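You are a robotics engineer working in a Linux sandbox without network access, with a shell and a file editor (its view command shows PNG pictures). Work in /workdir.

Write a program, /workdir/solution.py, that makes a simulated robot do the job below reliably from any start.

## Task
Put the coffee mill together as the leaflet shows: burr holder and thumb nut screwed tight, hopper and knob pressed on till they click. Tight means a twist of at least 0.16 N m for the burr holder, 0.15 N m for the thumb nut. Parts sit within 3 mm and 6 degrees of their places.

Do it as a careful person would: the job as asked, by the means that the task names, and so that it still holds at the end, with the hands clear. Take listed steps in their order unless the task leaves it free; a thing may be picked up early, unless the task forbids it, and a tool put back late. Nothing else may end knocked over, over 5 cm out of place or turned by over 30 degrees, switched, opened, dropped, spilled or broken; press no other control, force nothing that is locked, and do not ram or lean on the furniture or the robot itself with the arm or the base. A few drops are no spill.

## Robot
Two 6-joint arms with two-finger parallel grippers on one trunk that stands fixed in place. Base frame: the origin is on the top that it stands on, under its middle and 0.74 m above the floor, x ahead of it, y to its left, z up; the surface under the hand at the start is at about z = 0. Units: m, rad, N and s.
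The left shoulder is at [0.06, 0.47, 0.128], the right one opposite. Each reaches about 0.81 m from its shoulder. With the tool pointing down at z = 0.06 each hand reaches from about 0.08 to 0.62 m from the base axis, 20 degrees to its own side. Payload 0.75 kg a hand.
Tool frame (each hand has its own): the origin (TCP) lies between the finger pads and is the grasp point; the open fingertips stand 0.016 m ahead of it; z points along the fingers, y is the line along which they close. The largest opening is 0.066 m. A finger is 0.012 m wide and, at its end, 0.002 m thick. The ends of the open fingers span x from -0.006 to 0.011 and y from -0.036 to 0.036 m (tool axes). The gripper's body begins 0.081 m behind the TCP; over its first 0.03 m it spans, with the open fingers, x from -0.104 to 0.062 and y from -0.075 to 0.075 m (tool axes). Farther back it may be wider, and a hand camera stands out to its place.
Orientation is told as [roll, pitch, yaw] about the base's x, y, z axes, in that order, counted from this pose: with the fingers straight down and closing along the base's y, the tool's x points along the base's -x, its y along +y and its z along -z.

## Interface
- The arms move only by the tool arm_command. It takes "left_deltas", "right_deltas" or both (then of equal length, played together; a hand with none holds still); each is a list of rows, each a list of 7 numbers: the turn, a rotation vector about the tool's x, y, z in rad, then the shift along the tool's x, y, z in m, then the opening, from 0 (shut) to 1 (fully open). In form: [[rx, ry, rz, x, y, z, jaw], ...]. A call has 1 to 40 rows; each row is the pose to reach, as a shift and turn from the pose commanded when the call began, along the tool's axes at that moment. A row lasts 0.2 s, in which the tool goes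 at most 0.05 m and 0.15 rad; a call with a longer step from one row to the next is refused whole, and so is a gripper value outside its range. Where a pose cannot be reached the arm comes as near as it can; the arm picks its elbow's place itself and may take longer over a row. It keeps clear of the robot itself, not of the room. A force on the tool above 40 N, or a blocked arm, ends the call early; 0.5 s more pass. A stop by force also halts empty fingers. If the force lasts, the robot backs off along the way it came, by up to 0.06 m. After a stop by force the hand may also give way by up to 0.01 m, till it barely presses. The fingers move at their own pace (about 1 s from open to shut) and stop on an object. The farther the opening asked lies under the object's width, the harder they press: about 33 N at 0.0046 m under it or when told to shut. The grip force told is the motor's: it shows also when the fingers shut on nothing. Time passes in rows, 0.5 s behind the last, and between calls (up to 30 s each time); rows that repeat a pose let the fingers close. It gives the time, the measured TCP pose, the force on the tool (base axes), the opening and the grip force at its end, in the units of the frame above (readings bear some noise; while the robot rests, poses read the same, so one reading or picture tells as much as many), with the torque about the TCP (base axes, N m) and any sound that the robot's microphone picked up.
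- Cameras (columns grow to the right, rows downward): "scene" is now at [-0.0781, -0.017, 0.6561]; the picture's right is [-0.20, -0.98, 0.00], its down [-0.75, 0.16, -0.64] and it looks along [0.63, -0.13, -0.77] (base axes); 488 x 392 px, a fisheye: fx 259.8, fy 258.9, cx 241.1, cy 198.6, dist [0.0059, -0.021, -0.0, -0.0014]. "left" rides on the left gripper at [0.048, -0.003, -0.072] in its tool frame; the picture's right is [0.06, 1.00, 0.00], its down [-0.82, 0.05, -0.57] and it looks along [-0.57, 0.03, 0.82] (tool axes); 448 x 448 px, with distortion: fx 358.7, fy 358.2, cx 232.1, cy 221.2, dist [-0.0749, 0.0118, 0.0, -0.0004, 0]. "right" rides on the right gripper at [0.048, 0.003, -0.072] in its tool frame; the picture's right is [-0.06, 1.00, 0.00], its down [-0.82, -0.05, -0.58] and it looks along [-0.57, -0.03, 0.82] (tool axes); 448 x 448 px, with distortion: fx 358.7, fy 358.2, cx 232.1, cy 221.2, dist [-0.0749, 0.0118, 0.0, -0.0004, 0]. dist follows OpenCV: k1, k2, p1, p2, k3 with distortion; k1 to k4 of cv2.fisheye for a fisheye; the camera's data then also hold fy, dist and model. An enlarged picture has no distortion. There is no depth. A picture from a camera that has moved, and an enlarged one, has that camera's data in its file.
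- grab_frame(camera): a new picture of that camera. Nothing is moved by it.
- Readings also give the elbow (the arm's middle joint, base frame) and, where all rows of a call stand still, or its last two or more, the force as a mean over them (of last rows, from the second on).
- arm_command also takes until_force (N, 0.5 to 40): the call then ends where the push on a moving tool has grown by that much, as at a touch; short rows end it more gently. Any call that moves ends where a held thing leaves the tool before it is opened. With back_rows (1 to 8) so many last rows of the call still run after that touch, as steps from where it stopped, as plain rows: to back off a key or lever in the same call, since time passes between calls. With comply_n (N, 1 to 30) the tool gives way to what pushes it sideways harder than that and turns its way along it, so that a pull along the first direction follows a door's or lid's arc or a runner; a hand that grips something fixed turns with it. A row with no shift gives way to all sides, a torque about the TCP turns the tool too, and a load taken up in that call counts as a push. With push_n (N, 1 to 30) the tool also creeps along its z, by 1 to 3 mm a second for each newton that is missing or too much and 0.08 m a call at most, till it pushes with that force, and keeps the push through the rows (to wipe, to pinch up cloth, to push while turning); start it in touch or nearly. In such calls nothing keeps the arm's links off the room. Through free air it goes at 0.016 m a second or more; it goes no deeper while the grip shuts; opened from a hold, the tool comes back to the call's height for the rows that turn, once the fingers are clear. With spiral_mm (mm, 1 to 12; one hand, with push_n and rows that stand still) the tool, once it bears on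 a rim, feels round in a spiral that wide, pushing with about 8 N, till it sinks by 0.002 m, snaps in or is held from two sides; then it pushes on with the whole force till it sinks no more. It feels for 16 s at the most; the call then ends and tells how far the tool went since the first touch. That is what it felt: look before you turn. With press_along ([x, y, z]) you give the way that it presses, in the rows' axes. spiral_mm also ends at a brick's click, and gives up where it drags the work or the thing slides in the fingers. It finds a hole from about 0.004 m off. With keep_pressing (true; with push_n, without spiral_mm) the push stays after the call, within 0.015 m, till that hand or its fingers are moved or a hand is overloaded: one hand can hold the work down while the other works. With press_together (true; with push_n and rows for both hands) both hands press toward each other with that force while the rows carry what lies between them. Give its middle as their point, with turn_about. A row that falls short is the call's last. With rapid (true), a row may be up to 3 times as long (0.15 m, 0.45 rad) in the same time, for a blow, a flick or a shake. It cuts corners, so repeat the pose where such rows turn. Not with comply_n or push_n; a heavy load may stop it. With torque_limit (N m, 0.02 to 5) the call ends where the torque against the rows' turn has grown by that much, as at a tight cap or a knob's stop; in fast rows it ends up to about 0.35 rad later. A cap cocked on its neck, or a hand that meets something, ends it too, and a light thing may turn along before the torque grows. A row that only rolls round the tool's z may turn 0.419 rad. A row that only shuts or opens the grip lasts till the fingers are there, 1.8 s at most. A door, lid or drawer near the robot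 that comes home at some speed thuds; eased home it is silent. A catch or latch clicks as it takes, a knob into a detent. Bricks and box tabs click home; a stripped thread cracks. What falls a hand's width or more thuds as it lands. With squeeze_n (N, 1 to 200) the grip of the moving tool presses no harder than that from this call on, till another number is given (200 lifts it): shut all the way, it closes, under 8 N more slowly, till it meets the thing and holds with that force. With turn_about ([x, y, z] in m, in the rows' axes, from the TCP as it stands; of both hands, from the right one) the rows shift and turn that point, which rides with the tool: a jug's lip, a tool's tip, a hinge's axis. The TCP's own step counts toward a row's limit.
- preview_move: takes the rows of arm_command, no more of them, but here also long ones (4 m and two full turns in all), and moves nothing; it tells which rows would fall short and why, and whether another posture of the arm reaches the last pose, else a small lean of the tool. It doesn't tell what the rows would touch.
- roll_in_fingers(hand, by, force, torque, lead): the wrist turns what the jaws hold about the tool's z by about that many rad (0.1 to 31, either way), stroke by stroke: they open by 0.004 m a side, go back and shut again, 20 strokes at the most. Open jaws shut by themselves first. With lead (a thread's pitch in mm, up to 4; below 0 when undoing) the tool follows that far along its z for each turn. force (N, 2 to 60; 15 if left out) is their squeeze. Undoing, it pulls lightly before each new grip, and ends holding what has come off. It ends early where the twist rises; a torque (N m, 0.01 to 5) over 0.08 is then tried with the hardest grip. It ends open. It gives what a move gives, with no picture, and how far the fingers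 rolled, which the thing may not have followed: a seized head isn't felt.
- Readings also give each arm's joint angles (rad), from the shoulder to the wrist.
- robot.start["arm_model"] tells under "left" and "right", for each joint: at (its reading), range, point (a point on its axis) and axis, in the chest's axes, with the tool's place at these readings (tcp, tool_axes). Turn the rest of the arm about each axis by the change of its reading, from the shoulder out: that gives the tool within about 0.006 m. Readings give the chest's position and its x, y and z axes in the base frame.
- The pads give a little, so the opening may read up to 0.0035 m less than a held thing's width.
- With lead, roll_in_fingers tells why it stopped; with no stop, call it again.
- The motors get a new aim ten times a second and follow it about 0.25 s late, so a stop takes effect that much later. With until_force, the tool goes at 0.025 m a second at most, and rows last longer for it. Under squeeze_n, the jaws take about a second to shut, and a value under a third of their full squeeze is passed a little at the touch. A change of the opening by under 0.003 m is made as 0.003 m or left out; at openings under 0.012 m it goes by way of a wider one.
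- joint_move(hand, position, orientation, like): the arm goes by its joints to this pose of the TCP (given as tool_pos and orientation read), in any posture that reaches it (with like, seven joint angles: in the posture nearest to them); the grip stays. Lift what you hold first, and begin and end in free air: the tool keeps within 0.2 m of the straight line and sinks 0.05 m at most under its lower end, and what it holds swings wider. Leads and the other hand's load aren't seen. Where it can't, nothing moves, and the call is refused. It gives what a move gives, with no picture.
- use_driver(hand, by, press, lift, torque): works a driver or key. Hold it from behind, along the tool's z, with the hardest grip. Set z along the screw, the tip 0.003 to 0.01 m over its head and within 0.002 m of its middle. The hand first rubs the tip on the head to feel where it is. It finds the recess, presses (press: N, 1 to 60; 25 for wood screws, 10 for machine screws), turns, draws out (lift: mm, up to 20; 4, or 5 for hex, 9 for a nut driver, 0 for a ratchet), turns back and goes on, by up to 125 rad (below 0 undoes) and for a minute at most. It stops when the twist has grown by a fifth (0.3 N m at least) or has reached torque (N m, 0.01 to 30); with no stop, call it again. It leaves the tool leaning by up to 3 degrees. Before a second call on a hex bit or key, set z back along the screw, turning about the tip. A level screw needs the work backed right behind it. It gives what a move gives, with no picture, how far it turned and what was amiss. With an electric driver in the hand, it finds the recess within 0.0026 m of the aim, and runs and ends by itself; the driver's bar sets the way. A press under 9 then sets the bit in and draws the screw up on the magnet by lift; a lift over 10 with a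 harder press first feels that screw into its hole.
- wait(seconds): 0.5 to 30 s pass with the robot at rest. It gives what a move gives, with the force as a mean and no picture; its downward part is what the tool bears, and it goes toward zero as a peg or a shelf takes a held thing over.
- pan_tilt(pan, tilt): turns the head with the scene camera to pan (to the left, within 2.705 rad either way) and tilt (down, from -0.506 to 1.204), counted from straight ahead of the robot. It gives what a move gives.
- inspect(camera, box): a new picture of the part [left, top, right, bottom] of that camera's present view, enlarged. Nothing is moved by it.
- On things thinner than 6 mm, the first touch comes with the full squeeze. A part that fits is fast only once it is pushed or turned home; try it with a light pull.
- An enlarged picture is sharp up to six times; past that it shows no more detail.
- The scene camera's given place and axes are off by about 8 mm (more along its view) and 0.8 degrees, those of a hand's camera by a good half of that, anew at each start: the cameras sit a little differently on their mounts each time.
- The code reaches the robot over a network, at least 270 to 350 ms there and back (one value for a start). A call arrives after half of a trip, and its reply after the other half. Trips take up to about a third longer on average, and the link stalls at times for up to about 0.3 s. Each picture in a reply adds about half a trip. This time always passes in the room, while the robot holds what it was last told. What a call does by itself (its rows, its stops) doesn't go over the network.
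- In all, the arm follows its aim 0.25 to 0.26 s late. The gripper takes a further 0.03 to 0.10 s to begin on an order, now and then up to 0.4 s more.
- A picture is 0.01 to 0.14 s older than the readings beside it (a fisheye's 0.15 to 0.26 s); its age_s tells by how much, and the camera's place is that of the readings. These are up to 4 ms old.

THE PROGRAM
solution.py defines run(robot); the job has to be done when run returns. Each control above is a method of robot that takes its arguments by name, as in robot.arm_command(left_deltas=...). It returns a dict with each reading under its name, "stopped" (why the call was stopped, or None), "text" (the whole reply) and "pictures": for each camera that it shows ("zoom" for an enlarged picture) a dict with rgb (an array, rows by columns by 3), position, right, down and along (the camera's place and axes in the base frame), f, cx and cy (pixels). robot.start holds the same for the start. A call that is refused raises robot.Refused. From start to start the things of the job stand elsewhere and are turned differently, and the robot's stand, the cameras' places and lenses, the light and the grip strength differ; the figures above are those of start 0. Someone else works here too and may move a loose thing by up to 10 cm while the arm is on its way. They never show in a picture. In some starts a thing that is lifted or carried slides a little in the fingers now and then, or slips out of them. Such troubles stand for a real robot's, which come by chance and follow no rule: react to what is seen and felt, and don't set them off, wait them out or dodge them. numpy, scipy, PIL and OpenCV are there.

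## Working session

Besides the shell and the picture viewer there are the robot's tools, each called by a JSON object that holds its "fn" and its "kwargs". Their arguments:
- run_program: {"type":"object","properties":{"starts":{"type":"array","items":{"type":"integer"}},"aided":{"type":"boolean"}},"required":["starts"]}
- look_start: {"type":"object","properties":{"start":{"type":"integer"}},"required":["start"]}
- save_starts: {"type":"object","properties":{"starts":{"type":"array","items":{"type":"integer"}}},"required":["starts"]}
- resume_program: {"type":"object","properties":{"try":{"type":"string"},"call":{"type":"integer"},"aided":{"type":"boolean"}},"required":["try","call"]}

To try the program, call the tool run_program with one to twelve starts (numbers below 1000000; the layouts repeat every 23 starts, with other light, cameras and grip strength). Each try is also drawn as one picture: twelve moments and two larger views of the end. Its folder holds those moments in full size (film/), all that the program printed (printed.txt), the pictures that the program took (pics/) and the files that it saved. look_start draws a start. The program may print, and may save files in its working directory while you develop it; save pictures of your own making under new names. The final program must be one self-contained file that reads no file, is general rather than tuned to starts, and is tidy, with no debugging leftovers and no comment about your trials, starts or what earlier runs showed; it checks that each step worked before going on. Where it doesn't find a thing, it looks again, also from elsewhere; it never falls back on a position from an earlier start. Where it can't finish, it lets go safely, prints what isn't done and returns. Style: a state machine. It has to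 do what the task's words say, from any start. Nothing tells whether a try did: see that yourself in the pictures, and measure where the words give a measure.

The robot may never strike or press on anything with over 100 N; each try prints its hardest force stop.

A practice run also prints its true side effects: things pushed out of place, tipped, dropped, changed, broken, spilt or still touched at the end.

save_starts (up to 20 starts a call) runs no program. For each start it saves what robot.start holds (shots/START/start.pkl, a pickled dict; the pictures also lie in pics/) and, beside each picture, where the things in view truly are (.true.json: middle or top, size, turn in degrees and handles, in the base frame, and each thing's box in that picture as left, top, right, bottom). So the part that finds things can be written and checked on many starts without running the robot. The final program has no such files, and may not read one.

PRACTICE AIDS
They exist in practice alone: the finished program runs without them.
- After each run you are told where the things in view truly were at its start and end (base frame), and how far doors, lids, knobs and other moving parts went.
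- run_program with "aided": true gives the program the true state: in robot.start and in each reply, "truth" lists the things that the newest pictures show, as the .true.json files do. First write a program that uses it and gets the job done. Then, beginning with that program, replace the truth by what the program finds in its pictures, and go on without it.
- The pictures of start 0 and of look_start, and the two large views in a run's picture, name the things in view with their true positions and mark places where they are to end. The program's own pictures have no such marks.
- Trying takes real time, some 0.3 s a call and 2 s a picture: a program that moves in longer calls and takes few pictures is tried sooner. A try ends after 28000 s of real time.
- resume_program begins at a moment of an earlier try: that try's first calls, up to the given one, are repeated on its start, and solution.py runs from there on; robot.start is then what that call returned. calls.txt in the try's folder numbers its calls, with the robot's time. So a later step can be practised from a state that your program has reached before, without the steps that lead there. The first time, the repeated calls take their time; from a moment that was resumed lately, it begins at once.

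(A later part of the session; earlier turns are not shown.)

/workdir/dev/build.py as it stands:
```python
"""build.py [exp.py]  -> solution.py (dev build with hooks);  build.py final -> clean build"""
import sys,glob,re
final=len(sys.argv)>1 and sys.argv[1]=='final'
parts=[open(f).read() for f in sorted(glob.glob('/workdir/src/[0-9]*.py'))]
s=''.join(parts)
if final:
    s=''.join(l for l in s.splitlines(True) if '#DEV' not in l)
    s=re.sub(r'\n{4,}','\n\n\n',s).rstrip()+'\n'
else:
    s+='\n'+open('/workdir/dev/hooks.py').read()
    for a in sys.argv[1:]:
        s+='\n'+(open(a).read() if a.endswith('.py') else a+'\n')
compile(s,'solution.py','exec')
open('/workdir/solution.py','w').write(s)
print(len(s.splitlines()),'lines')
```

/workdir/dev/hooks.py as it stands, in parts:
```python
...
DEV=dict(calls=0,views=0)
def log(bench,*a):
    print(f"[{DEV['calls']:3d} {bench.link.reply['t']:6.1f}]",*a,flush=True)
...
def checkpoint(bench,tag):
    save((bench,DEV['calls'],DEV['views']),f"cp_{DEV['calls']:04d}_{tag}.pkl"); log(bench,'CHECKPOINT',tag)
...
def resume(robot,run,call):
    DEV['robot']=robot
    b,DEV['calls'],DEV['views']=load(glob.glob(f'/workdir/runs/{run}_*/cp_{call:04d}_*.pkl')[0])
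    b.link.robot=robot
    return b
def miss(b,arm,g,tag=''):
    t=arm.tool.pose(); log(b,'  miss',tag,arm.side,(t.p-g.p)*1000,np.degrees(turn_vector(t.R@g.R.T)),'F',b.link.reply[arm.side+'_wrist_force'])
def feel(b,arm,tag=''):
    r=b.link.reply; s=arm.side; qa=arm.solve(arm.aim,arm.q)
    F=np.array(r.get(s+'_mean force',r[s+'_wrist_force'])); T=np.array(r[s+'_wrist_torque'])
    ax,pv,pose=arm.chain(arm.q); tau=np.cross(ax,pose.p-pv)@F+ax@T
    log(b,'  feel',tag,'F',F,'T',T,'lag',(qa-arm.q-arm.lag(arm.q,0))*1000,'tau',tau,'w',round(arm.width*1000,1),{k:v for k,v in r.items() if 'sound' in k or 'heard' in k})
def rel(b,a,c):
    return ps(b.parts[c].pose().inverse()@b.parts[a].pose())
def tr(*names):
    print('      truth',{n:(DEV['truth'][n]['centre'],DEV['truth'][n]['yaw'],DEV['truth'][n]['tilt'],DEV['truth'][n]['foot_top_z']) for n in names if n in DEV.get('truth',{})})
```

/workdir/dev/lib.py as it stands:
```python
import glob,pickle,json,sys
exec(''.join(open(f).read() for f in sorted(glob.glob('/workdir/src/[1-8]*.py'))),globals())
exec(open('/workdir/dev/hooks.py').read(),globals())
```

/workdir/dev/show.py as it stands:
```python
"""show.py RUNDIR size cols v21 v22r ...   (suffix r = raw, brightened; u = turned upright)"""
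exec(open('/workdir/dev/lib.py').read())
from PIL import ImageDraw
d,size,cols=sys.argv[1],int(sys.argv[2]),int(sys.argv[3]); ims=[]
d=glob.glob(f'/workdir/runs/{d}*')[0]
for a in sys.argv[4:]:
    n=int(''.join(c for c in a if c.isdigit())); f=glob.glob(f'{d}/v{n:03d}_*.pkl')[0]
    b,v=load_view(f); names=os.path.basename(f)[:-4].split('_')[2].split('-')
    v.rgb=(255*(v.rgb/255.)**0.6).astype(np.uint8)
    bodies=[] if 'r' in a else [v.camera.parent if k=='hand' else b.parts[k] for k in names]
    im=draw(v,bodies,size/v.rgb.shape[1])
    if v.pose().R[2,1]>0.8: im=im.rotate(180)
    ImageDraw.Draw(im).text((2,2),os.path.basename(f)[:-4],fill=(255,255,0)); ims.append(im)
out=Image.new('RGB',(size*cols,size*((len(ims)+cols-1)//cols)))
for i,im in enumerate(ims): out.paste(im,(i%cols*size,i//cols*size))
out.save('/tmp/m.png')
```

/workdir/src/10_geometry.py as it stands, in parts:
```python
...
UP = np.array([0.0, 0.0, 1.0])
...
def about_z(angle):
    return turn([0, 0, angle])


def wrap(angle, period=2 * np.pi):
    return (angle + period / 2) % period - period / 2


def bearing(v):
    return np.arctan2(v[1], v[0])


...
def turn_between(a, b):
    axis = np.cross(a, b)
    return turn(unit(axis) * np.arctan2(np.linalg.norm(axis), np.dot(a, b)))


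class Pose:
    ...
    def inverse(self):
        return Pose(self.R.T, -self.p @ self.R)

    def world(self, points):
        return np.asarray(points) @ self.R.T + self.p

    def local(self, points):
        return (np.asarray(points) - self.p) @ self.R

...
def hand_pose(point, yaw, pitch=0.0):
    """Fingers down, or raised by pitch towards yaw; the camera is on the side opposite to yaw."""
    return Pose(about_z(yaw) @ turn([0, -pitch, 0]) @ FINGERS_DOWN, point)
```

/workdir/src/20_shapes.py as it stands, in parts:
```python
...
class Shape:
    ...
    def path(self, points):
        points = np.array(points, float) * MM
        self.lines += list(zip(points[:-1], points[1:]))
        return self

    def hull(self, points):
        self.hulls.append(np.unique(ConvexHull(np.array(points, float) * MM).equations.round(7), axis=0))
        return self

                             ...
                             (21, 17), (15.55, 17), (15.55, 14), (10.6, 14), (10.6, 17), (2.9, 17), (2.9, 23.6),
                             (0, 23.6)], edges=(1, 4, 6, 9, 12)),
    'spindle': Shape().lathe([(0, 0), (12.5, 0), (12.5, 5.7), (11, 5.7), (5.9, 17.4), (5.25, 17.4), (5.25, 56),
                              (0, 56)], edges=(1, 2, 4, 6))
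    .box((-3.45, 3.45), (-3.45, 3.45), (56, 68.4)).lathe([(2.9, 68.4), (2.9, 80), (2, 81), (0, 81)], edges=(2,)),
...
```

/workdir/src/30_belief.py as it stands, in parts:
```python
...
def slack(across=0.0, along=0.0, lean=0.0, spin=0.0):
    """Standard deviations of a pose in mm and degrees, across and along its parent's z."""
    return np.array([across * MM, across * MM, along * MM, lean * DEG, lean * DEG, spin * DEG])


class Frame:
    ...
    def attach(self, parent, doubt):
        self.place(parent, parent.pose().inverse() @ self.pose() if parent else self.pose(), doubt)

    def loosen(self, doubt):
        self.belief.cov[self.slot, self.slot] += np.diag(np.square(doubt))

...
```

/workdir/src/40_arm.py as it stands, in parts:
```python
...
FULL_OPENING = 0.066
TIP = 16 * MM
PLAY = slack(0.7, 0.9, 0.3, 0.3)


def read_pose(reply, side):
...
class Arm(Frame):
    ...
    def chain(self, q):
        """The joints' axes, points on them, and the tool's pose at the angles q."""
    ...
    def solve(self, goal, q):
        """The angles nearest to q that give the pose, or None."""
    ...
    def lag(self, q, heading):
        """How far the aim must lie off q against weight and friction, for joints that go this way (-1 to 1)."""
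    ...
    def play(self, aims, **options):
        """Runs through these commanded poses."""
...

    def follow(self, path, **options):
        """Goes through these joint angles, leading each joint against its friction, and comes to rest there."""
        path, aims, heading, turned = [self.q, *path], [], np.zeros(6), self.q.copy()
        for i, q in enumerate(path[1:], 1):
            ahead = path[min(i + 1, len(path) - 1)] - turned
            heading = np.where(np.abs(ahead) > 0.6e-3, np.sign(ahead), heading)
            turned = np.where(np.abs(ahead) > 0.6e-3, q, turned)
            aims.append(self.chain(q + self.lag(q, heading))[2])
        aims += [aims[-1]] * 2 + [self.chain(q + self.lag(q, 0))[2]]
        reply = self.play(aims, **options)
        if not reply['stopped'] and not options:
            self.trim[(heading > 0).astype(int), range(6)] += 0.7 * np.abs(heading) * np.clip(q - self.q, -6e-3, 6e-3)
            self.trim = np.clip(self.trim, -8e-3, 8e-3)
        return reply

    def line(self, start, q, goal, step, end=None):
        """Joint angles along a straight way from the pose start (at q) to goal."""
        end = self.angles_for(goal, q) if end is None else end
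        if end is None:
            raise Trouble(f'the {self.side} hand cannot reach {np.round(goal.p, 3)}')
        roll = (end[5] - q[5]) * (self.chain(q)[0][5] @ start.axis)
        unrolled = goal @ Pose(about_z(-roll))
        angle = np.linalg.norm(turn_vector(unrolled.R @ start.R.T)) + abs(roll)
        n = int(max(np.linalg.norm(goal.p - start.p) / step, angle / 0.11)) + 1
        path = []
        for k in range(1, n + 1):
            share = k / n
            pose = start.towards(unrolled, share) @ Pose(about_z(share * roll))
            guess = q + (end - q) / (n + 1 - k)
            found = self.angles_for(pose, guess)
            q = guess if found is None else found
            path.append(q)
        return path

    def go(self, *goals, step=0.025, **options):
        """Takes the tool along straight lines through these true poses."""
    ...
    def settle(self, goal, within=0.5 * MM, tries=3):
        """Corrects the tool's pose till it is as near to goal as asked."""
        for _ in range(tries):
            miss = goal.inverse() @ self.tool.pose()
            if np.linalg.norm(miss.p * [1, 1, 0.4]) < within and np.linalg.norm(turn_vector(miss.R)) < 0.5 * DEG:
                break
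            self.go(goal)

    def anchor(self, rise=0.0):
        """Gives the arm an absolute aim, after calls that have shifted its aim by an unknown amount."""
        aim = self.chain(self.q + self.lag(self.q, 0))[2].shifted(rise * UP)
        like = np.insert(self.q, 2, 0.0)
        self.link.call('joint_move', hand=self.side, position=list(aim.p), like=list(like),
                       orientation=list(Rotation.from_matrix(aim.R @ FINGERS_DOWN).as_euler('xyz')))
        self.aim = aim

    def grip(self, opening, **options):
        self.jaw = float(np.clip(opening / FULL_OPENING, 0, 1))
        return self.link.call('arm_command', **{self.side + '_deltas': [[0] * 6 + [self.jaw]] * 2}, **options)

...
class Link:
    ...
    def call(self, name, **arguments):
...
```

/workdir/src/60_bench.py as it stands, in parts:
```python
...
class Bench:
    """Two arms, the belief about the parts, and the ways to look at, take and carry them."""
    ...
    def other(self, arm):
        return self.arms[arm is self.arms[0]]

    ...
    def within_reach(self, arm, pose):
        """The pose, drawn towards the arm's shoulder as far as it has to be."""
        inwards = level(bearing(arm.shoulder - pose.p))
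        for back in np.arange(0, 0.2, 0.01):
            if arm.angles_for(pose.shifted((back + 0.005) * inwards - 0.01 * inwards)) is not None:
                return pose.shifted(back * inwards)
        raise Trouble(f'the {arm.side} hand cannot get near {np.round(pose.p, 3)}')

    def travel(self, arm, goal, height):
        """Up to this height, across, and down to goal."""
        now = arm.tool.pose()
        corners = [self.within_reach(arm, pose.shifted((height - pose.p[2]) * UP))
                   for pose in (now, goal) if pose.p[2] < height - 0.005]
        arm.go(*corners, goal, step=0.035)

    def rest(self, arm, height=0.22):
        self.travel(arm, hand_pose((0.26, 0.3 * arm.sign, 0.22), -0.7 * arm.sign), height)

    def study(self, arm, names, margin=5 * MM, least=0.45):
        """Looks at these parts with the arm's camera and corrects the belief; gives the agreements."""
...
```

```bash
cd /workdir && cat > dev/e4.py <<'E'
def run(robot):
    DEV['robot']=robot
    b=Bench(robot); L,R=b.arms; rec=[]
    def note(tag):
        r=b.link.reply; s='right'; qa=R.solve(R.aim,R.q)
        F=np.array(r.get(s+'_mean force',r[s+'_wrist_force'])); T=np.array(r[s+'_wrist_torque'])
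        ax,pv,pose=R.chain(R.q); tau=np.cross(ax,pose.p-pv)@F+ax@T
        rec.append((tag,qa,R.q.copy(),tau,F,T,pose.p)); print(tag,'d',(qa-R.q)*1000,'dq',(R.q-q0)*1000,'tau',tau,'F',F,'p',pose.p*1000)
    L.anchor(); b.rest(L); R.anchor(); R.jaw=0
    R.go(hand_pose([0.165,0,0.1],1.35)); q0=R.q.copy(); note('0')
    band=R.lag(q0,1)-R.lag(q0,0); c=R.lag(q0,0)
    for s in (0.5,-0.5,0.8,-0.8,0):
        R.play([R.chain(q0+c+s*band)[2]]*5); note(f'band{s}')
    R.go(hand_pose([0.165,0,0.03],1.35))
    R.go(hand_pose([0.165,0,0.0],1.35),step=0.002,until_force=6); R.anchor(); q0=R.q.copy(); note('touch')
    R.trim*=0; c=R.lag(q0,0)
    ax,pv,pose=R.chain(q0); arm=np.cross(ax,pose.p-pv)@[0,0,-1]; print('lever',arm)
    K=np.array([300,250,400,60,60,15])
    for f in (5,10,15,20,30,40,20,10,0):
        R.play([R.chain(q0+c+arm*f/K)[2]]*6); note(f'f{f}')
        if f in (20,30): b.link.call('wait',seconds=4); note('later')
    pickle.dump(rec,open('rec.pkl','wb'))
E
python3 dev/build.py dev/e4.py
```

```text
895 lines
```

{"fn": "run_program", "kwargs": {"starts": [2,13], "aided": true}}

```text
start 2: the program ran to its end; ended at 60 s after 24 calls; force stops 0; side effects: none; picture: runs/012_start2/film.png
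truly, at the start (base frame, m): coffee mill jar middle [0.295, -0.132, 0.036], turned 67.0 degrees; mill spindle middle [0.403, -0.272, 0.045], turned 73.0 degrees; ring burr middle [0.372, 0.181, 0.015], turned 142.0 degrees; mill crank middle [0.305, -0.294, 0.017], turned -103.0 degrees; burr holder middle [0.323, 0.071, 0.019], turned 112.0 degrees; mill hopper middle [0.373, -0.357, 0.029], turned 73.0 degrees; thumb nut middle [0.407, 0.102, 0.013], turned 112.0 degrees; crank knob middle [0.286, 0.153, 0.021], turned 112.0 degrees; dish tray middle [0.346, 0.125, 0.006], turned -68.0 degrees; dish tray middle [0.345, -0.306, 0.006], turned -107.0 degrees; leaflet middle [0.592, -0.2, 0.133], turned -86.0 degrees
truly, at the end (base frame, m): mill spindle middle [0.403, -0.272, 0.045], turned 73.0 degrees; ring burr middle [0.372, 0.181, 0.015], turned 142.0 degrees; burr holder middle [0.323, 0.071, 0.019], turned 112.0 degrees; mill hopper middle [0.373, -0.357, 0.029], turned 73.0 degrees; thumb nut middle [0.407, 0.102, 0.013], turned 112.0 degrees; crank knob middle [0.286, 0.153, 0.021], turned 112.0 degrees; dish tray middle [0.346, 0.125, 0.006], turned -68.0 degrees; checked tea towel middle [0.309, 0.545, 0.021], its own corners [[0.298, 0.549, 0.001], [0.382, 0.611, 0.001], [0.266, 0.634, 0.001], [0.289, 0.378, 0.001]], 29% lying open; dish tray middle [0.345, -0.306, 0.006], turned -107.0 degrees
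 [ 0.39  1.04 -0.29] p [165.6   0.7 101.2]
      stopped: stopped in row 11 (right hand): the force on the tool changed by as much as was asked; the commanded pose now lies on the row's line, as far along as the tool got
touch d [ -0.13 -23.4   -5.01   1.48  -1.23   0.05] dq [0. 0. 0. 0. 0. 0.] tau [ 0.06  0.2   0.46 -0.02  0.18 -0.02] F [-0.4 -1.4 -0.3] p [165.1   0.1  16.2]
lever [ 0.    0.48  0.27 -0.    0.   -0.  ]
f5 d [ -0.14 -15.08  -3.82   0.01   2.54  -0.15] dq [ 0.14 -0.18  0.69 -0.02 -2.51  0.15] tau [-0.04 -0.93 -0.68  0.04 -0.13  0.01] F [0.19 0.55 1.77] p [165.1   0.4  16.1]
f10 d [-0.14 -5.45 -0.45  0.01  2.57 -0.15] dq [ 0.14 -0.17  0.69 -0.02 -2.51  0.15] tau [ 0.06 -4.77 -3.66 -0.   -0.86 -0.03] F [0.68 3.32 8.75] p [165.1   0.4  16.1]
f15 d [-1.02  3.88  3.47  2.25  2.34 -2.02] dq [ 1.02  0.14  0.14 -2.25 -2.25  2.02] tau [-0.19 -5.42 -3.82 -0.01 -0.56  0.02] F [ 1.01  2.87 10.65] p [165.1   0.5  16.1]
f20 d [-0.97 13.81  6.31  2.25  2.61 -1.98] dq [ 0.97 -0.17  0.67 -2.25 -2.49  1.98] tau [ 0.36 -7.26 -4.53  0.09 -0.35 -0.02] F [-0.3   1.85 14.66] p [165.1   0.4  16.1]
later d [-0.15 14.44  5.19  0.02  4.12 -0.16] dq [ 0.15 -0.79  1.79 -0.03 -4.    0.16] tau [ 0.25 -7.37 -4.51  0.04 -0.3  -0.01] F [-0.19  1.47 14.94] p [165.1   0.4  16.1]
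f30 d [-0.19 33.25 12.37  0.01  4.19 -0.2 ] dq [ 0.19 -0.34  1.35 -0.03 -4.02  0.2 ] tau [ -0.04 -11.58  -7.47  -0.01  -0.73   0.02] F [ 0.85  3.58 23.23] p [165.1   0.5  16. ]
later d [-0.39 33.32 12.25  0.01  4.25 -0.41] dq [ 0.39 -0.4   1.47 -0.03 -4.07  0.41] tau [ -0.05 -11.93  -7.74  -0.05  -0.8   -0.05] F [ 1.06  3.77 23.84] p [165.    0.5  16. ]
f40 d [-0.39 52.59 18.98  0.01  4.31 -0.41] dq [ 0.39 -0.4   1.47 -0.03 -4.07  0.41] tau [ -0.19 -15.98 -10.02  -0.04  -0.85   0.  ] F [ 1.23  3.74 32.17] p [165.    0.5  16. ]
f20 d [-0.97 14.43  5.2   2.25  4.1  -1.99] dq [ 0.97 -0.78  1.77 -2.26 -3.98  1.99] tau [-0.05 -5.77 -3.25 -0.   -0.16  0.01] F [ 0.03 -0.28 11.61] p [165.1   0.4  16.1]
later d [-1.02 13.51  6.84  2.24  2.37 -2.02] dq [ 1.02  0.13  0.14 -2.25 -2.25  2.02] tau [-0.19 -5.47 -3.03 -0.01 -0.11  0.01] F [ 0.28 -0.48 11.06] p [165.1   0.5  16.1]
f10 d [-1.01 -6.99  2.31  2.23 -0.66 -2.  ] dq [ 1.01  1.36 -2.07 -2.23  0.72  2.  ] tau [ 0.01 -2.06 -1.33 -0.   -0.29  0.02] F [0.01 0.31 3.72] p [165.1   0.5  16.1]
f0 d [ -0.73 -25.38  -5.26   2.21  -2.77  -1.71] dq [ 0.73  0.49 -1.24 -2.21  2.77  1.71] tau [ 0.13  0.44  0.42 -0.02  0.05 -0.03] F [-0.39 -0.8  -0.96] p [165.1  -0.1  16.3]

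start 13: the program ran to its end; ended at 60 s after 24 calls; force stops 0; side effects: none; picture: runs/012_start13/film.png
truly, at the start (base frame, m): coffee mill jar middle [0.334, -0.035, 0.036], turned 61.0 degrees; mill spindle middle [0.402, -0.262, 0.045], turned 74.0 degrees; ring burr middle [0.391, 0.244, 0.015], turned 120.0 degrees; mill crank middle [0.305, -0.287, 0.017], turned -102.0 degrees; burr holder middle [0.304, 0.16, 0.019], turned 90.0 degrees; mill hopper middle [0.375, -0.348, 0.029], turned 74.0 degrees; thumb nut middle [0.394, 0.157, 0.013], turned 90.0 degrees; crank knob middle [0.301, 0.25, 0.021], turned 90.0 degrees; dish tray middle [0.346, 0.202, 0.006], turned -90.0 degrees; leaflet middle [0.596, 0.053, 0.133], turned -88.0 degrees; dish tray middle [0.345, -0.298, 0.006], turned -106.0 degrees; checked tea towel middle [0.309, 0.595, 0.021], its own corners [[0.298, 0.599, 0.001], [0.382, 0.661, 0.001], [0.266, 0.684, 0.001], [0.289, 0.428, 0.001]], 29% lying open
truly, at the end (base frame, m): coffee mill jar middle [0.334, -0.035, 0.036], turned 61.0 degrees; mill spindle middle [0.402, -0.262, 0.045], turned 74.0 degrees; ring burr middle [0.391, 0.244, 0.015], turned 120.0 degrees; burr holder middle [0.304, 0.16, 0.019], turned 90.0 degrees; mill hopper middle [0.375, -0.348, 0.029], turned 74.0 degrees; thumb nut middle [0.394, 0.157, 0.013], turned 90.0 degrees; crank knob middle [0.301, 0.25, 0.021], turned 90.0 degrees; dish tray middle [0.346, 0.202, 0.006], turned -90.0 degrees; dish tray middle [0.345, -0.298, 0.006], turned -106.0 degrees; checked tea towel middle [0.309, 0.595, 0.021], its own corners [[0.298, 0.599, 0.001], [0.382, 0.661, 0.001], [0.266, 0.684, 0.001], [0.289, 0.428, 0.001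]], 29% lying open; leaflet middle [0.596, 0.053, 0.133], turned -88.0 degrees
 0.75 -0.07] p [164.3   0.6 101.2]
      stopped: stopped in row 9 (right hand): the force on the tool changed by as much as was asked; the commanded pose now lies on the row's line, as far along as the tool got
touch d [ -0.53 -25.16  -4.03  -0.79  -4.44   0.04] dq [0. 0. 0. 0. 0. 0.] tau [ 0.15  0.8   0.94  0.09  0.34 -0.01] F [-0.7 -1.8 -1.3] p [166.   -1.   17.6]
lever [ 0.    0.48  0.27  0.   -0.   -0.  ]
f5 d [  0.19 -15.32  -2.68   1.15  -0.53   1.71] dq [-0.19  0.05 -0.46 -1.12  0.41 -1.71] tau [-0.04 -0.01  0.07  0.04  0.1   0.03] F [-0.01 -0.16  0.21] p [166.3  -1.   17.7]
f10 d [-0.13 -4.97 -0.65  1.18 -0.07  1.39] dq [ 0.13 -0.69  0.86 -1.12 -0.18 -1.39] tau [-0.16 -2.04 -0.26 -0.08  0.65  0.05] F [-0.52 -3.29  4.96] p [166.1  -1.2  17.7]
f15 d [-0.13  3.4   4.91  1.2  -3.16  1.4 ] dq [ 0.13  0.55 -1.35 -1.12  2.79 -1.4 ] tau [-0.04 -3.86 -1.79  0.04  0.15  0.01] F [-0.31 -1.66  7.99] p [166.1  -1.2  17.7]
f20 d [ 0.49 12.94  8.39  0.14 -3.33  2.49] dq [-0.49  0.62 -1.46 -0.02  2.84 -2.49] tau [ 0.12 -6.25 -3.6   0.05 -0.1   0.01] F [-0.2   0.36 12.81] p [166.2  -1.2  17.7]
later d [ 1.32 12.94  8.39 -2.07 -3.33  4.26] dq [-1.32  0.62 -1.47  2.18  2.84 -4.26] tau [ 0.25 -6.6  -4.02  0.07 -0.26  0.  ] F [-0.24  1.25 13.37] p [166.2  -1.2  17.7]
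f30 d [ 1.12 32.23 14.98 -2.01 -3.52  4.06] dq [-1.12  0.55 -1.35  2.19  2.79 -4.06] tau [ -0.24 -11.73  -6.43  -0.03   0.15  -0.02] F [ 0.44 -0.51 24.54] p [166.1  -1.2  17.7]
later d [ 0.29 32.24 14.98  0.19 -3.52  2.29] dq [-0.29  0.55 -1.35 -0.02  2.79 -2.29] tau [ -0.35 -12.14  -6.59  -0.06   0.19   0.05] F [ 0.45 -0.83 25.44] p [166.1  -1.2  17.7]
f40 d [ 0.09 51.53 21.57  0.25 -3.71  2.08] dq [-0.09  0.49 -1.22 -0.01  2.73 -2.08] tau [ -0.17 -15.12  -8.04  -0.05   0.31   0.01] F [-0.03 -1.62 31.7 ] p [166.   -1.2  17.7]
f20 d [ 0.29 13.01  8.27  0.13 -3.28  2.29] dq [-0.29  0.55 -1.35 -0.02  2.79 -2.29] tau [-0.34 -7.39 -4.93 -0.17 -0.53 -0.02] F [ 1.42  2.85 14.8 ] p [166.1  -1.2  17.7]
later d [ 1.32 14.18  6.18 -2.07 -0.36  4.26] dq [-1.32 -0.62  0.74  2.19 -0.12 -4.26] tau [-0.21 -7.01 -4.83 -0.16 -0.65 -0.02] F [ 1.22  3.2  13.82] p [166.2  -1.2  17.7]
f10 d [ 1.38 -6.98  1.04 -2.15 -6.74  2.33] dq [-1.38  1.33 -0.83  2.21  6.5  -2.33] tau [-0.06 -0.78  0.51 -0.01  0.58  0.02] F [-0.77 -3.75  2.13] p [166.   -2.2  17.2]
f0 d [  1.34 -26.21  -4.93  -2.21  -7.24   2.29] dq [-1.34  1.33 -1.57  2.21  7.24 -2.29] tau [ 0.03  0.3   0.19 -0.02  0.03 -0.03] F [-0.01 -0.01 -0.57] p [166.   -2.1  17.4]
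```

```bash
cd /workdir && cat runs/012_*/printed.txt | sed 's/  */ /g' | cut -c1-230
```

```text
0 d [ -3.58 -23.05 -9.18 2.05 0.84 -1.05] dq [0. 0. 0. 0. 0. 0.] tau [ 0.02 0.55 0.94 0.05 0.38 -0.01] F [-0.6 -2.6 -1.3] p [163.6 -0.2 100.1]
band0.5 d [ -0.24 -13.98 -5.74 1.4 2.54 2.91] dq [-0.49 -0.45 1.09 -0. -0.64 -1.49] tau [-0.2 -0.71 -1.15 -0.03 -0.52 0.02] F [1.01 2.82 1.45] p [163.8 -0.4 100. ]
band-0.5 d [ -0.76 -34.28 -9.39 -1.4 -1.84 -0.14] dq [-1.02 0.29 -0.83 -0. 0.53 -2.02] tau [-0.03 0.67 0.45 -0.11 0.06 -0.02] F [ 0.07 -0.14 -1.33] p [164.1 -0.2 100.2]
band0.8 d [ 0.4 -7.3 -4.39 2.24 5. 4.29] dq [-0.81 -1.27 1.4 -0. -2.14 -1.81] tau [-0.09 -0.33 0.1 -0.11 0.14 0.01] F [-0.14 -1.43 0.47] p [164. -0.2 100.3]
band-0.8 d [ -0.98 -40.1 -9.08 -2.24 -1.82 -1.12] dq [-1.11 0.25 -2.81 -0. -0.45 -2.11] tau [0.02 0.9 0.44 0.04 0.03 0.02] F [ 0.06 0.7 -1.56] p [164.3 0.5 100.8]
band0 d [ -0.19 -23.07 -5.55 0. 2.27 1.69] dq [-1.06 -1.14 -1.89 -0. -1.98 -2.06] tau [-0.08 -0.08 -0.29 0.02 -0.25 0.01] F [ 0.32 0.75 -0.07] p [164.3 0.6 101.2]
 stopped: stopped in row 9 (right hand): the force on the tool changed by as much as was asked; the commanded pose now lies on the row's line, as far along as the tool got
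touch d [ -0.53 -25.16 -4.03 -0.79 -4.44 0.04] dq [0. 0. 0. 0. 0. 0.] tau [ 0.15 0.8 0.94 0.09 0.34 -0.01] F [-0.7 -1.8 -1.3] p [166. -1. 17.6]
lever [ 0. 0.48 0.27 0. -0. -0. ]
f5 d [ 0.19 -15.32 -2.68 1.15 -0.53 1.71] dq [-0.19 0.05 -0.46 -1.12 0.41 -1.71] tau [-0.04 -0.01 0.07 0.04 0.1 0.03] F [-0.01 -0.16 0.21] p [166.3 -1. 17.7]
f10 d [-0.13 -4.97 -0.65 1.18 -0.07 1.39] dq [ 0.13 -0.69 0.86 -1.12 -0.18 -1.39] tau [-0.16 -2.04 -0.26 -0.08 0.65 0.05] F [-0.52 -3.29 4.96] p [166.1 -1.2 17.7]
f15 d [-0.13 3.4 4.91 1.2 -3.16 1.4 ] dq [ 0.13 0.55 -1.35 -1.12 2.79 -1.4 ] tau [-0.04 -3.86 -1.79 0.04 0.15 0.01] F [-0.31 -1.66 7.99] p [166.1 -1.2 17.7]
f20 d [ 0.49 12.94 8.39 0.14 -3.33 2.49] dq [-0.49 0.62 -1.46 -0.02 2.84 -2.49] tau [ 0.12 -6.25 -3.6 0.05 -0.1 0.01] F [-0.2 0.36 12.81] p [166.2 -1.2 17.7]
later d [ 1.32 12.94 8.39 -2.07 -3.33 4.26] dq [-1.32 0.62 -1.47 2.18 2.84 -4.26] tau [ 0.25 -6.6 -4.02 0.07 -0.26 0. ] F [-0.24 1.25 13.37] p [166.2 -1.2 17.7]
f30 d [ 1.12 32.23 14.98 -2.01 -3.52 4.06] dq [-1.12 0.55 -1.35 2.19 2.79 -4.06] tau [ -0.24 -11.73 -6.43 -0.03 0.15 -0.02] F [ 0.44 -0.51 24.54] p [166.1 -1.2 17.7]
later d [ 0.29 32.24 14.98 0.19 -3.52 2.29] dq [-0.29 0.55 -1.35 -0.02 2.79 -2.29] tau [ -0.35 -12.14 -6.59 -0.06 0.19 0.05] F [ 0.45 -0.83 25.44] p [166.1 -1.2 17.7]
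f40 d [ 0.09 51.53 21.57 0.25 -3.71 2.08] dq [-0.09 0.49 -1.22 -0.01 2.73 -2.08] tau [ -0.17 -15.12 -8.04 -0.05 0.31 0.01] F [-0.03 -1.62 31.7 ] p [166. -1.2 17.7]
f20 d [ 0.29 13.01 8.27 0.13 -3.28 2.29] dq [-0.29 0.55 -1.35 -0.02 2.79 -2.29] tau [-0.34 -7.39 -4.93 -0.17 -0.53 -0.02] F [ 1.42 2.85 14.8 ] p [166.1 -1.2 17.7]
later d [ 1.32 14.18 6.18 -2.07 -0.36 4.26] dq [-1.32 -0.62 0.74 2.19 -0.12 -4.26] tau [-0.21 -7.01 -4.83 -0.16 -0.65 -0.02] F [ 1.22 3.2 13.82] p [166.2 -1.2 17.7]
f10 d [ 1.38 -6.98 1.04 -2.15 -6.74 2.33] dq [-1.38 1.33 -0.83 2.21 6.5 -2.33] tau [-0.06 -0.78 0.51 -0.01 0.58 0.02] F [-0.77 -3.75 2.13] p [166. -2.2 17.2]
f0 d [ 1.34 -26.21 -4.93 -2.21 -7.24 2.29] dq [-1.34 1.33 -1.57 2.21 7.24 -2.29] tau [ 0.03 0.3 0.19 -0.02 0.03 -0.03] F [-0.01 -0.01 -0.57] p [166. -2.1 17.4]
0 d [ -0.51 -24.84 -2.83 2.05 -3.73 0.03] dq [0. 0. 0. 0. 0. 0.] tau [ 0.34 0.41 0.19 0.09 0.01 -0.01] F [-0.6 0.5 -0.7] p [165.2 0.2 101.1]
band0.5 d [ 1.33 -15.71 -3.83 -0.29 4.62 2.51] dq [-0.44 0.3 1.22 2.05 -3.52 -0.9 ] tau [-0.05 -0.64 -1.1 0.03 -0.49 0.03] F [0.69 2.93 1.38] p [165.1 0.6 100.6]
band-0.5 d [ -1.06 -32.98 -11.16 -0.32 3.23 -1.42] dq [-0.18 -1.4 3.34 -0.01 -6.94 -0.16] tau [-0.04 0.58 -0.1 0.01 -0.27 0.03] F [ 0.45 1.92 -1.05] p [165.4 0.7 100.8]
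band0.8 d [ 1.43 -9.76 -3.03 2.38 1.57 2.48] dq [0.09 0.04 1.99 0. 0.97 0.09] tau [-0.1 -0.33 0.09 -0.09 0.23 0.01] F [-0.07 -1.14 0.76] p [165. -0.5 100.5]
band-0.8 d [ -2.17 -39.86 -10.09 2.14 -0.66 -2.56] dq [ 0.3 -0.21 0.7 -3.08 -4.49 0.01] tau [-0.04 0.65 0. -0.02 -0.24 -0.03] F [ 0.52 1.66 -1.22] p [165.8 0.8 101. ]
band0 d [ -0.42 -24.02 -6.31 2.78 2.93 0.29] dq [ 0.24 -0.87 1.1 -2.06 -4.23 -0.28] tau [-0.06 0.06 -0.26 -0.02 -0.27 -0.01] F [ 0.39 1.04 -0.29] p [165.6 0.7 101.2]
 stopped: stopped in row 11 (right hand): the force on the tool changed by as much as was asked; the commanded pose now lies on the row's line, as far along as the tool got
touch d [ -0.13 -23.4 -5.01 1.48 -1.23 0.05] dq [0. 0. 0. 0. 0. 0.] tau [ 0.06 0.2 0.46 -0.02 0.18 -0.02] F [-0.4 -1.4 -0.3] p [165.1 0.1 16.2]
lever [ 0. 0.48 0.27 -0. 0. -0. ]
f5 d [ -0.14 -15.08 -3.82 0.01 2.54 -0.15] dq [ 0.14 -0.18 0.69 -0.02 -2.51 0.15] tau [-0.04 -0.93 -0.68 0.04 -0.13 0.01] F [0.19 0.55 1.77] p [165.1 0.4 16.1]
f10 d [-0.14 -5.45 -0.45 0.01 2.57 -0.15] dq [ 0.14 -0.17 0.69 -0.02 -2.51 0.15] tau [ 0.06 -4.77 -3.66 -0. -0.86 -0.03] F [0.68 3.32 8.75] p [165.1 0.4 16.1]
f15 d [-1.02 3.88 3.47 2.25 2.34 -2.02] dq [ 1.02 0.14 0.14 -2.25 -2.25 2.02] tau [-0.19 -5.42 -3.82 -0.01 -0.56 0.02] F [ 1.01 2.87 10.65] p [165.1 0.5 16.1]
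f20 d [-0.97 13.81 6.31 2.25 2.61 -1.98] dq [ 0.97 -0.17 0.67 -2.25 -2.49 1.98] tau [ 0.36 -7.26 -4.53 0.09 -0.35 -0.02] F [-0.3 1.85 14.66] p [165.1 0.4 16.1]
later d [-0.15 14.44 5.19 0.02 4.12 -0.16] dq [ 0.15 -0.79 1.79 -0.03 -4. 0.16] tau [ 0.25 -7.37 -4.51 0.04 -0.3 -0.01] F [-0.19 1.47 14.94] p [165.1 0.4 16.1]
f30 d [-0.19 33.25 12.37 0.01 4.19 -0.2 ] dq [ 0.19 -0.34 1.35 -0.03 -4.02 0.2 ] tau [ -0.04 -11.58 -7.47 -0.01 -0.73 0.02] F [ 0.85 3.58 23.23] p [165.1 0.5 16. ]
later d [-0.39 33.32 12.25 0.01 4.25 -0.41] dq [ 0.39 -0.4 1.47 -0.03 -4.07 0.41] tau [ -0.05 -11.93 -7.74 -0.05 -0.8 -0.05] F [ 1.06 3.77 23.84] p [165. 0.5 16. ]
f40 d [-0.39 52.59 18.98 0.01 4.31 -0.41] dq [ 0.39 -0.4 1.47 -0.03 -4.07 0.41] tau [ -0.19 -15.98 -10.02 -0.04 -0.85 0. ] F [ 1.23 3.74 32.17] p [165. 0.5 16. ]
f20 d [-0.97 14.43 5.2 2.25 4.1 -1.99] dq [ 0.97 -0.78 1.77 -2.26 -3.98 1.99] tau [-0.05 -5.77 -3.25 -0. -0.16 0.01] F [ 0.03 -0.28 11.61] p [165.1 0.4 16.1]
later d [-1.02 13.51 6.84 2.24 2.37 -2.02] dq [ 1.02 0.13 0.14 -2.25 -2.25 2.02] tau [-0.19 -5.47 -3.03 -0.01 -0.11 0.01] F [ 0.28 -0.48 11.06] p [165.1 0.5 16.1]
f10 d [-1.01 -6.99 2.31 2.23 -0.66 -2. ] dq [ 1.01 1.36 -2.07 -2.23 0.72 2. ] tau [ 0.01 -2.06 -1.33 -0. -0.29 0.02] F [0.01 0.31 3.72] p [165.1 0.5 16.1]
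f0 d [ -0.73 -25.38 -5.26 2.21 -2.77 -1.71] dq [ 0.73 0.49 -1.24 -2.21 2.77 1.71] tau [ 0.13 0.44 0.42 -0.02 0.05 -0.03] F [-0.39 -0.8 -0.96] p [165.1 -0.1 16.3]
```

```bash
cd /workdir && python3 - <<'E'
import re
s=open('src/40_arm.py').read()
old=s[s.index("    def follow(self, path"):s.index("    def line(self")]
new='''    def strain(self, q, push):
        """How far the aim must lie off q for the tool to push down with this force."""
        axes, pivots, pose = self.chain(q)
        return np.cross(axes, pose.p - pivots) @ -UP * (push + min(push, 3.0)) / STIFFNESS

    def follow(self, path, push=None, **options):
        """Goes through these joint angles, leading each joint against its friction, and comes to rest there.

        push is the downward force, one for all steps or one for each; None says that the way is free.
        """
        pushes = np.broadcast_to(push or 0.0 if np.ndim(push) == 0 else push, len(path))
        aims, heading, turned = [], np.zeros(6), self.q.copy()
        for i, q in enumerate(path):
            ahead = path[min(i + 1, len(path) - 1)] - turned
            heading = np.where(np.abs(ahead) > 0.6e-3, np.sign(ahead), heading)
            turned = np.where(np.abs(ahead) > 0.6e-3, q, turned)
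            aims.append(self.chain(q + self.lag(q, heading) + self.strain(q, pushes[i]))[2])
        aims += [aims[-1]] * 2 + [self.chain(q + self.lag(q, 0) + self.strain(q, pushes[-1]))[2]]
        reply = self.play(aims, **options)
        if push is None and not reply['stopped']:
            self.trim[(heading > 0).astype(int), range(6)] += 0.7 * np.abs(heading) * np.clip(q - self.q, -6e-3, 6e-3)
            self.trim = np.clip(self.trim, -8e-3, 8e-3)
        return reply

'''
s=s.replace(old,new).replace("PLAY = slack(0.7, 0.9, 0.3, 0.3)\n","PLAY = slack(0.7, 0.9, 0.3, 0.3)\nSTIFFNESS = np.array([200, 225, 360, 50, 50, 12])\n")
s=s.replace('''    def grip(self, opening''','''    def force(self):
        return np.array(self.link.reply.get(self.side + '_mean force', self.link.reply[self.side + '_wrist_force']))

    def twist(self):
        return self.link.reply[self.side + '_wrist_torque'][2]

    def grip(self, opening''')
open('src/40_arm.py','w').write(s)
s=open('src/20_shapes.py').read()
s=s.replace('''(0, 23.6)], edges=(1, 4, 6, 9, 12)),''','''(0, 23.6)], edges=(1, 4, 6, 9, 12))
    .fourfold([(24.25, 4.2, 17), (24.25, 4.2, 29), (20.65, 3.7, 29), (20.65, 3.7, 17)])
    .fourfold([(4.2, 9.9, 17), (4.2, 14.9, 17)]),''')
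s=s.replace('''    def hull(self, points):''','''    def fourfold(self, points):
        """A path and its mirror images in x and y."""
        for signs in ((1, 1, 1), (1, -1, 1), (-1, 1, 1), (-1, -1, 1)):
            self.path(np.multiply(points, signs))
        return self

    def hull(self, points):''')
open('src/20_shapes.py','w').write(s)
E
cat > dev/e5.py <<'E'
def take(b,arm,name,yaw,tips,opening=0.066,hover=0.03,off=(0,0,0)):
    part=b.parts[name]; top=max(r[2] for r in part.shape.rings)
    def at(z): return hand_pose(part.pose().world(off)+(z+TIP)*UP,yaw)
    arm.jaw=opening/FULL_OPENING
    b.travel(arm,b.within_reach(arm,at(top+hover)),0.14); part.loosen(slack(2,0,0,2)); b.study(arm,[name],0.01)
    arm.go(at(top+0.006)); b.study(arm,[name])
    arm.go(at(tips),step=0.012); arm.settle(at(tips),0.0007); miss(b,arm,at(tips))
    arm.grip(0); log(b,'width',arm.width)
    part.attach(arm.tool,slack(1,0.5,0.7,2)); b.study(arm,[name])
def goal_on(b,name,base,z,yaw=None,at=(0,0)):
    h,j=b.parts[name],b.parts[base]; now=h.pose()
    Rm=turn_between(now.axis,j.pose().axis)@now.R
    if yaw is not None: Rm=j.pose().R@about_z(yaw)
    return Pose(Rm,j.pose().world([*at,z]))@h.value.inverse()
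def align(b,arm,name,base,z,yaw=None,tol=0.0004,at=(0,0),also=()):
    for k in range(5):
        arm.go(goal_on(b,name,base,z,yaw,at),step=0.012); b.study(arm,[name,base]); b.study(b.other(arm),[name,base]); log(b,'rel',rel(b,name,base))
        if np.linalg.norm(b.parts[base].pose().local(b.parts[name].pose().p)[:2]-at)<tol: break
def turn_path(arm,angle,sink,rate=0.15):
    n=max(int(abs(angle)/rate),1); start=arm.tool.pose(); q=arm.q; path=[]
    for k in range(1,n+1):
        q=arm.solve(Pose(about_z(-angle*k/n)@start.R,start.p-sink*k/n*UP)@arm.tool.value.inverse(),q+arm.value)-arm.value; path.append(q)
    return path
E
cat > dev/e6.py <<'E'
def run(robot):
    b=resume(robot,'008',43); L,R=b.arms; P=b.parts; h,j=P['holder'],P['jar']
    yaw=bearing(h.pose().p-L.shoulder); yaw+=wrap(h.pose().yaw-yaw,np.pi)
    take(b,L,'holder',yaw,0.0185)
    checkpoint(b,'held')
    W=j.pose().p
    b.travel(L,hand_pose(W+[0,0,0.125],bearing(W-L.shoulder)+2.6),0.14); h.loosen(slack(1,1,1,1))
    b.study(L,['holder','jar']); b.study(R,['holder','jar'])
    align(b,L,'holder','jar',0.074)
    L.go(goal_on(b,'holder','jar',0.065),step=0.003,push=0); L.follow([L.q]*3,push=6); feel(b,L)
    def chk():
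        h.loosen(slack(0.3,1,0.5,3)); j.loosen(slack(1.5,0.1,0.3)); b.study(L,['holder']); b.study(R,['holder','jar']); log(b,'rel',rel(b,'holder','jar')); tr('holder','jar')
    chk(); checkpoint(b,'on')
    for k in range(5):
        L.follow(turn_path(L,1.05,0.0006),push=12,torque_limit=0.25); feel(b,L); chk()
    checkpoint(b,'turned')
E
python3 dev/build.py dev/e5.py dev/e6.py
```

```text
937 lines
```

{"fn": "resume_program", "kwargs": {"try": "008_start2", "call": 43, "aided": true}}

```text
start 2: the program ran to its end; ended at 175 s after 39 calls; force stops 0; side effects: mill holder is still touched; picture: runs/013_start2/film.png
truly, at the start (base frame, m): coffee mill jar middle [0.295, -0.132, 0.036], turned 67.0 degrees; mill spindle middle [0.403, -0.272, 0.045], turned 73.0 degrees; ring burr middle [0.372, 0.181, 0.015], turned 142.0 degrees; mill crank middle [0.305, -0.294, 0.017], turned -103.0 degrees; burr holder middle [0.323, 0.071, 0.019], turned 112.0 degrees; mill hopper middle [0.373, -0.357, 0.029], turned 73.0 degrees; thumb nut middle [0.407, 0.102, 0.013], turned 112.0 degrees; crank knob middle [0.286, 0.153, 0.021], turned 112.0 degrees; dish tray middle [0.346, 0.125, 0.006], turned -68.0 degrees; dish tray middle [0.345, -0.306, 0.006], turned -107.0 degrees; leaflet middle [0.592, -0.2, 0.133], turned -86.0 degrees
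truly, at the end (base frame, m): coffee mill jar middle [0.166, 0.0, 0.036], turned 95.0 degrees; mill spindle middle [0.403, -0.272, 0.045], turned 73.0 degrees; ring burr middle [0.372, 0.181, 0.015], turned 142.0 degrees; mill crank middle [0.305, -0.294, 0.017], turned -103.0 degrees; burr holder middle [0.166, 0.0, 0.076], turned -47.0 degrees; mill hopper middle [0.373, -0.357, 0.029], turned 73.0 degrees; thumb nut middle [0.407, 0.102, 0.013], turned 112.0 degrees; crank knob middle [0.286, 0.153, 0.021], turned 112.0 degrees; dish tray middle [0.346, 0.125, 0.006], turned -68.0 degrees; dish tray middle [0.345, -0.306, 0.006], turned -107.0 degrees
-0.6, 0.7] yaw -0.2 | [165.1, 0.3, 0.0] lean [-0.2, -0.2] yaw 0.0
[ 70  147.2] rel [-1.0, 0.1, 64.2] lean [0.5, -0.1] yaw -167.4
      truth {'holder': ([0.166, 0.0, 0.079], -168.0, 0, [0.065, 0.094]), 'jar': ([0.166, 0.0, 0.036], 98.0, 0, [0.0, 0.072])}
[ 71  153.6]   feel  F [ 1.1 -0.5 14.1] T [0.07 0.23 0.02] lag [ 1.54 33.23  8.98 -0.97 -0.03 -3.52] tau [-0.48 -6.66 -4.15 -0.09  0.02  0.01] w 48.6 {}
[ 72  153.6] v031_l_holder [0.71] [0.4, -0.3, 34.7] lean [-0.8, 0.8] yaw -0.1
[ 73  153.6] v032_r_holder-jar [0.72, 0.87] [0.4, -0.3, 34.7] lean [-0.8, 0.8] yaw -0.1 | [165.2, 0.2, 0.0] lean [-0.3, -0.1] yaw 0.0
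[ 73  153.6] rel [-1.1, -0.1, 63.6] lean [0.5, -0.2] yaw 132.6
      truth {'holder': ([0.166, 0.0, 0.079], 133.0, 0, [0.064, 0.093]), 'jar': ([0.166, 0.0, 0.036], 97.0, 0, [0.0, 0.072])}
[ 74  160.1]   feel  F [ 2.   0.  16.7] T [0.24 0.34 0.02] lag [ 1.   34.04  8.13  3.21 -1.28 -9.22] tau [-0.95 -7.7  -4.65 -0.22  0.26  0.01] w 48.6 {}
[ 75  160.1] v033_l_holder [0.72] [0.3, -0.3, 34.7] lean [-0.3, 0.8] yaw -1.0
[ 76  160.1] v034_r_holder-jar [0.73, 0.87] [0.3, -0.3, 34.7] lean [-0.4, 0.7] yaw -1.0 | [165.1, 0.2, -0.0] lean [-0.3, -0.0] yaw 0.0
[ 76  160.1] rel [-0.2, -0.3, 63.1] lean [0.1, -0.2] yaw 73.8
      truth {'holder': ([0.166, 0.0, 0.078], 73.0, 0, [0.063, 0.092]), 'jar': ([0.166, 0.0, 0.036], 97.0, 0, [0.0, 0.072])}
[ 77  166.5]   feel  F [-1.1  2.3 11. ] T [-0.15 -0.07  0.05] lag [ 0.11 35.38  6.29  0.12  1.27 -4.32] tau [ 0.21 -5.35 -2.68  0.04  0.35  0.05] w 48.6 {}
[ 78  166.5] v035_l_holder [0.75] [0.1, -0.4, 34.7] lean [0.1, 1.0] yaw -0.0
[ 79  166.5] v036_r_holder-jar [0.74, 0.88] [0.1, -0.4, 34.7] lean [0.1, 0.9] yaw -0.1 | [164.8, 0.6, -0.0] lean [-0.1, 0.0] yaw 0.0
[ 79  166.5] rel [-0.9, 0.2, 62.1] lean [0.5, -0.1] yaw 13.0
      truth {'holder': ([0.166, 0.001, 0.077], 13.0, 0, [0.063, 0.092]), 'jar': ([0.166, 0.001, 0.036], 96.0, 0, [0.0, 0.072])}
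[ 80  173.1]   feel  F [ 0.4  1.8 12.8] T [-0.25 -0.02  0.06] lag [ 0.4  33.08  9.83  2.03  3.38 -3.44] tau [-0.45 -6.33 -3.5  -0.15  0.12  0.06] w 48.6 {}
[ 81  173.1] v037_l_holder [0.71] [0.3, -0.2, 34.5] lean [-0.3, -0.2] yaw 1.5
[ 82  173.1] v038_r_holder-jar [0.69, 0.87] [0.3, -0.2, 34.5] lean [-0.3, -0.0] yaw 1.5 | [165.0, 0.4, -0.1] lean [-0.1, 0.0] yaw 0.0
[ 82  173.1] rel [0.6, -0.8, 61.4] lean [0.0, 0.4] yaw -48.3
      truth {'holder': ([0.166, 0.0, 0.076], -47.0, 0, [0.062, 0.091]), 'jar': ([0.166, 0.0, 0.036], 95.0, 0, [0.0, 0.072])}
[ 82  173.1] CHECKPOINT turned
```

```bash
cd /workdir && cat > dev/p <<'E'
#!/bin/bash
# p RUN [grep -v pattern]
f=$(ls -d /workdir/runs/$1*/printed.txt); cat $f | sed 's/  */ /g' | grep -v -E "${2:-zzzz}" | cut -c1-${3:-200}
E
chmod +x dev/p; dev/p 013 '_[lr]_holder-jar|_l_holder ' | head -30; python3 dev/show.py 013 400 3 17 18 19
```

```text
[ 48 108.9] miss left [-0.4 -0.15 0.17] [ 0.19 0.19 -0.15] F [-1.0, 1.2, -0.6]
[ 49 110.9] width 0.0486
[ 50 110.9] CHECKPOINT held
[ 57 125.6] rel [-0.5, -0.7, 73.0] lean [-0.2, 0.3] yaw -110.6
[ 60 129.1] rel [-0.9, 1.0, 73.9] lean [0.3, -0.3] yaw -110.6
[ 63 132.4] rel [0.3, 0.2, 74.1] lean [0.0, 0.0] yaw -110.2
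[ 65 139.0] feel F [ 0.43 -1.96 6.15] T [-0.03 0.04 -0.02] lag [-0.64 19.05 3.62 1.94 0.98 -0.93] tau [ 0.03 -3.03 -2.31 0.01 -0.38 -0.02] w 48.6 {}
[ 67 139.0] rel [0.2, -1.6, 65.2] lean [-0.1, 0.0] yaw -108.1
 truth {'holder': ([0.165, 0.0, 0.08], -108.0, 1, [0.065, 0.095]), 'jar': ([0.165, 0.0, 0.036], 100.0, 1, [0.0, 0.073])}
[ 67 139.0] CHECKPOINT on
[ 68 147.2] feel F [-0.4 4.4 9.5] T [-0.5 -0.02 0.02] lag [ 1.74 35.25 6.63 -0.74 1.65 -7.16] tau [-0.32 -4.93 -2.06 -0.08 0.44 0.04] w 48.6 {}
[ 70 147.2] rel [-1.0, 0.1, 64.2] lean [0.5, -0.1] yaw -167.4
 truth {'holder': ([0.166, 0.0, 0.079], -168.0, 0, [0.065, 0.094]), 'jar': ([0.166, 0.0, 0.036], 98.0, 0, [0.0, 0.072])}
[ 71 153.6] feel F [ 1.1 -0.5 14.1] T [0.07 0.23 0.02] lag [ 1.54 33.23 8.98 -0.97 -0.03 -3.52] tau [-0.48 -6.66 -4.15 -0.09 0.02 0.01] w 48.6 {}
[ 73 153.6] rel [-1.1, -0.1, 63.6] lean [0.5, -0.2] yaw 132.6
 truth {'holder': ([0.166, 0.0, 0.079], 133.0, 0, [0.064, 0.093]), 'jar': ([0.166, 0.0, 0.036], 97.0, 0, [0.0, 0.072])}
[ 74 160.1] feel F [ 2. 0. 16.7] T [0.24 0.34 0.02] lag [ 1. 34.04 8.13 3.21 -1.28 -9.22] tau [-0.95 -7.7 -4.65 -0.22 0.26 0.01] w 48.6 {}
[ 76 160.1] rel [-0.2, -0.3, 63.1] lean [0.1, -0.2] yaw 73.8
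 truth {'holder': ([0.166, 0.0, 0.078], 73.0, 0, [0.063, 0.092]), 'jar': ([0.166, 0.0, 0.036], 97.0, 0, [0.0, 0.072])}
[ 77 166.5] feel F [-1.1 2.3 11. ] T [-0.15 -0.07 0.05] lag [ 0.11 35.38 6.29 0.12 1.27 -4.32] tau [ 0.21 -5.35 -2.68 0.04 0.35 0.05] w 48.6 {}
[ 79 166.5] rel [-0.9, 0.2, 62.1] lean [0.5, -0.1] yaw 13.0
 truth {'holder': ([0.166, 0.001, 0.077], 13.0, 0, [0.063, 0.092]), 'jar': ([0.166, 0.001, 0.036], 96.0, 0, [0.0, 0.072])}
[ 80 173.1] feel F [ 0.4 1.8 12.8] T [-0.25 -0.02 0.06] lag [ 0.4 33.08 9.83 2.03 3.38 -3.44] tau [-0.45 -6.33 -3.5 -0.15 0.12 0.06] w 48.6 {}
[ 82 173.1] rel [0.6, -0.8, 61.4] lean [0.0, 0.4] yaw -48.3
 truth {'holder': ([0.166, 0.0, 0.076], -47.0, 0, [0.062, 0.091]), 'jar': ([0.166, 0.0, 0.036], 95.0, 0, [0.0, 0.072])}
[ 82 173.1] CHECKPOINT turned
```

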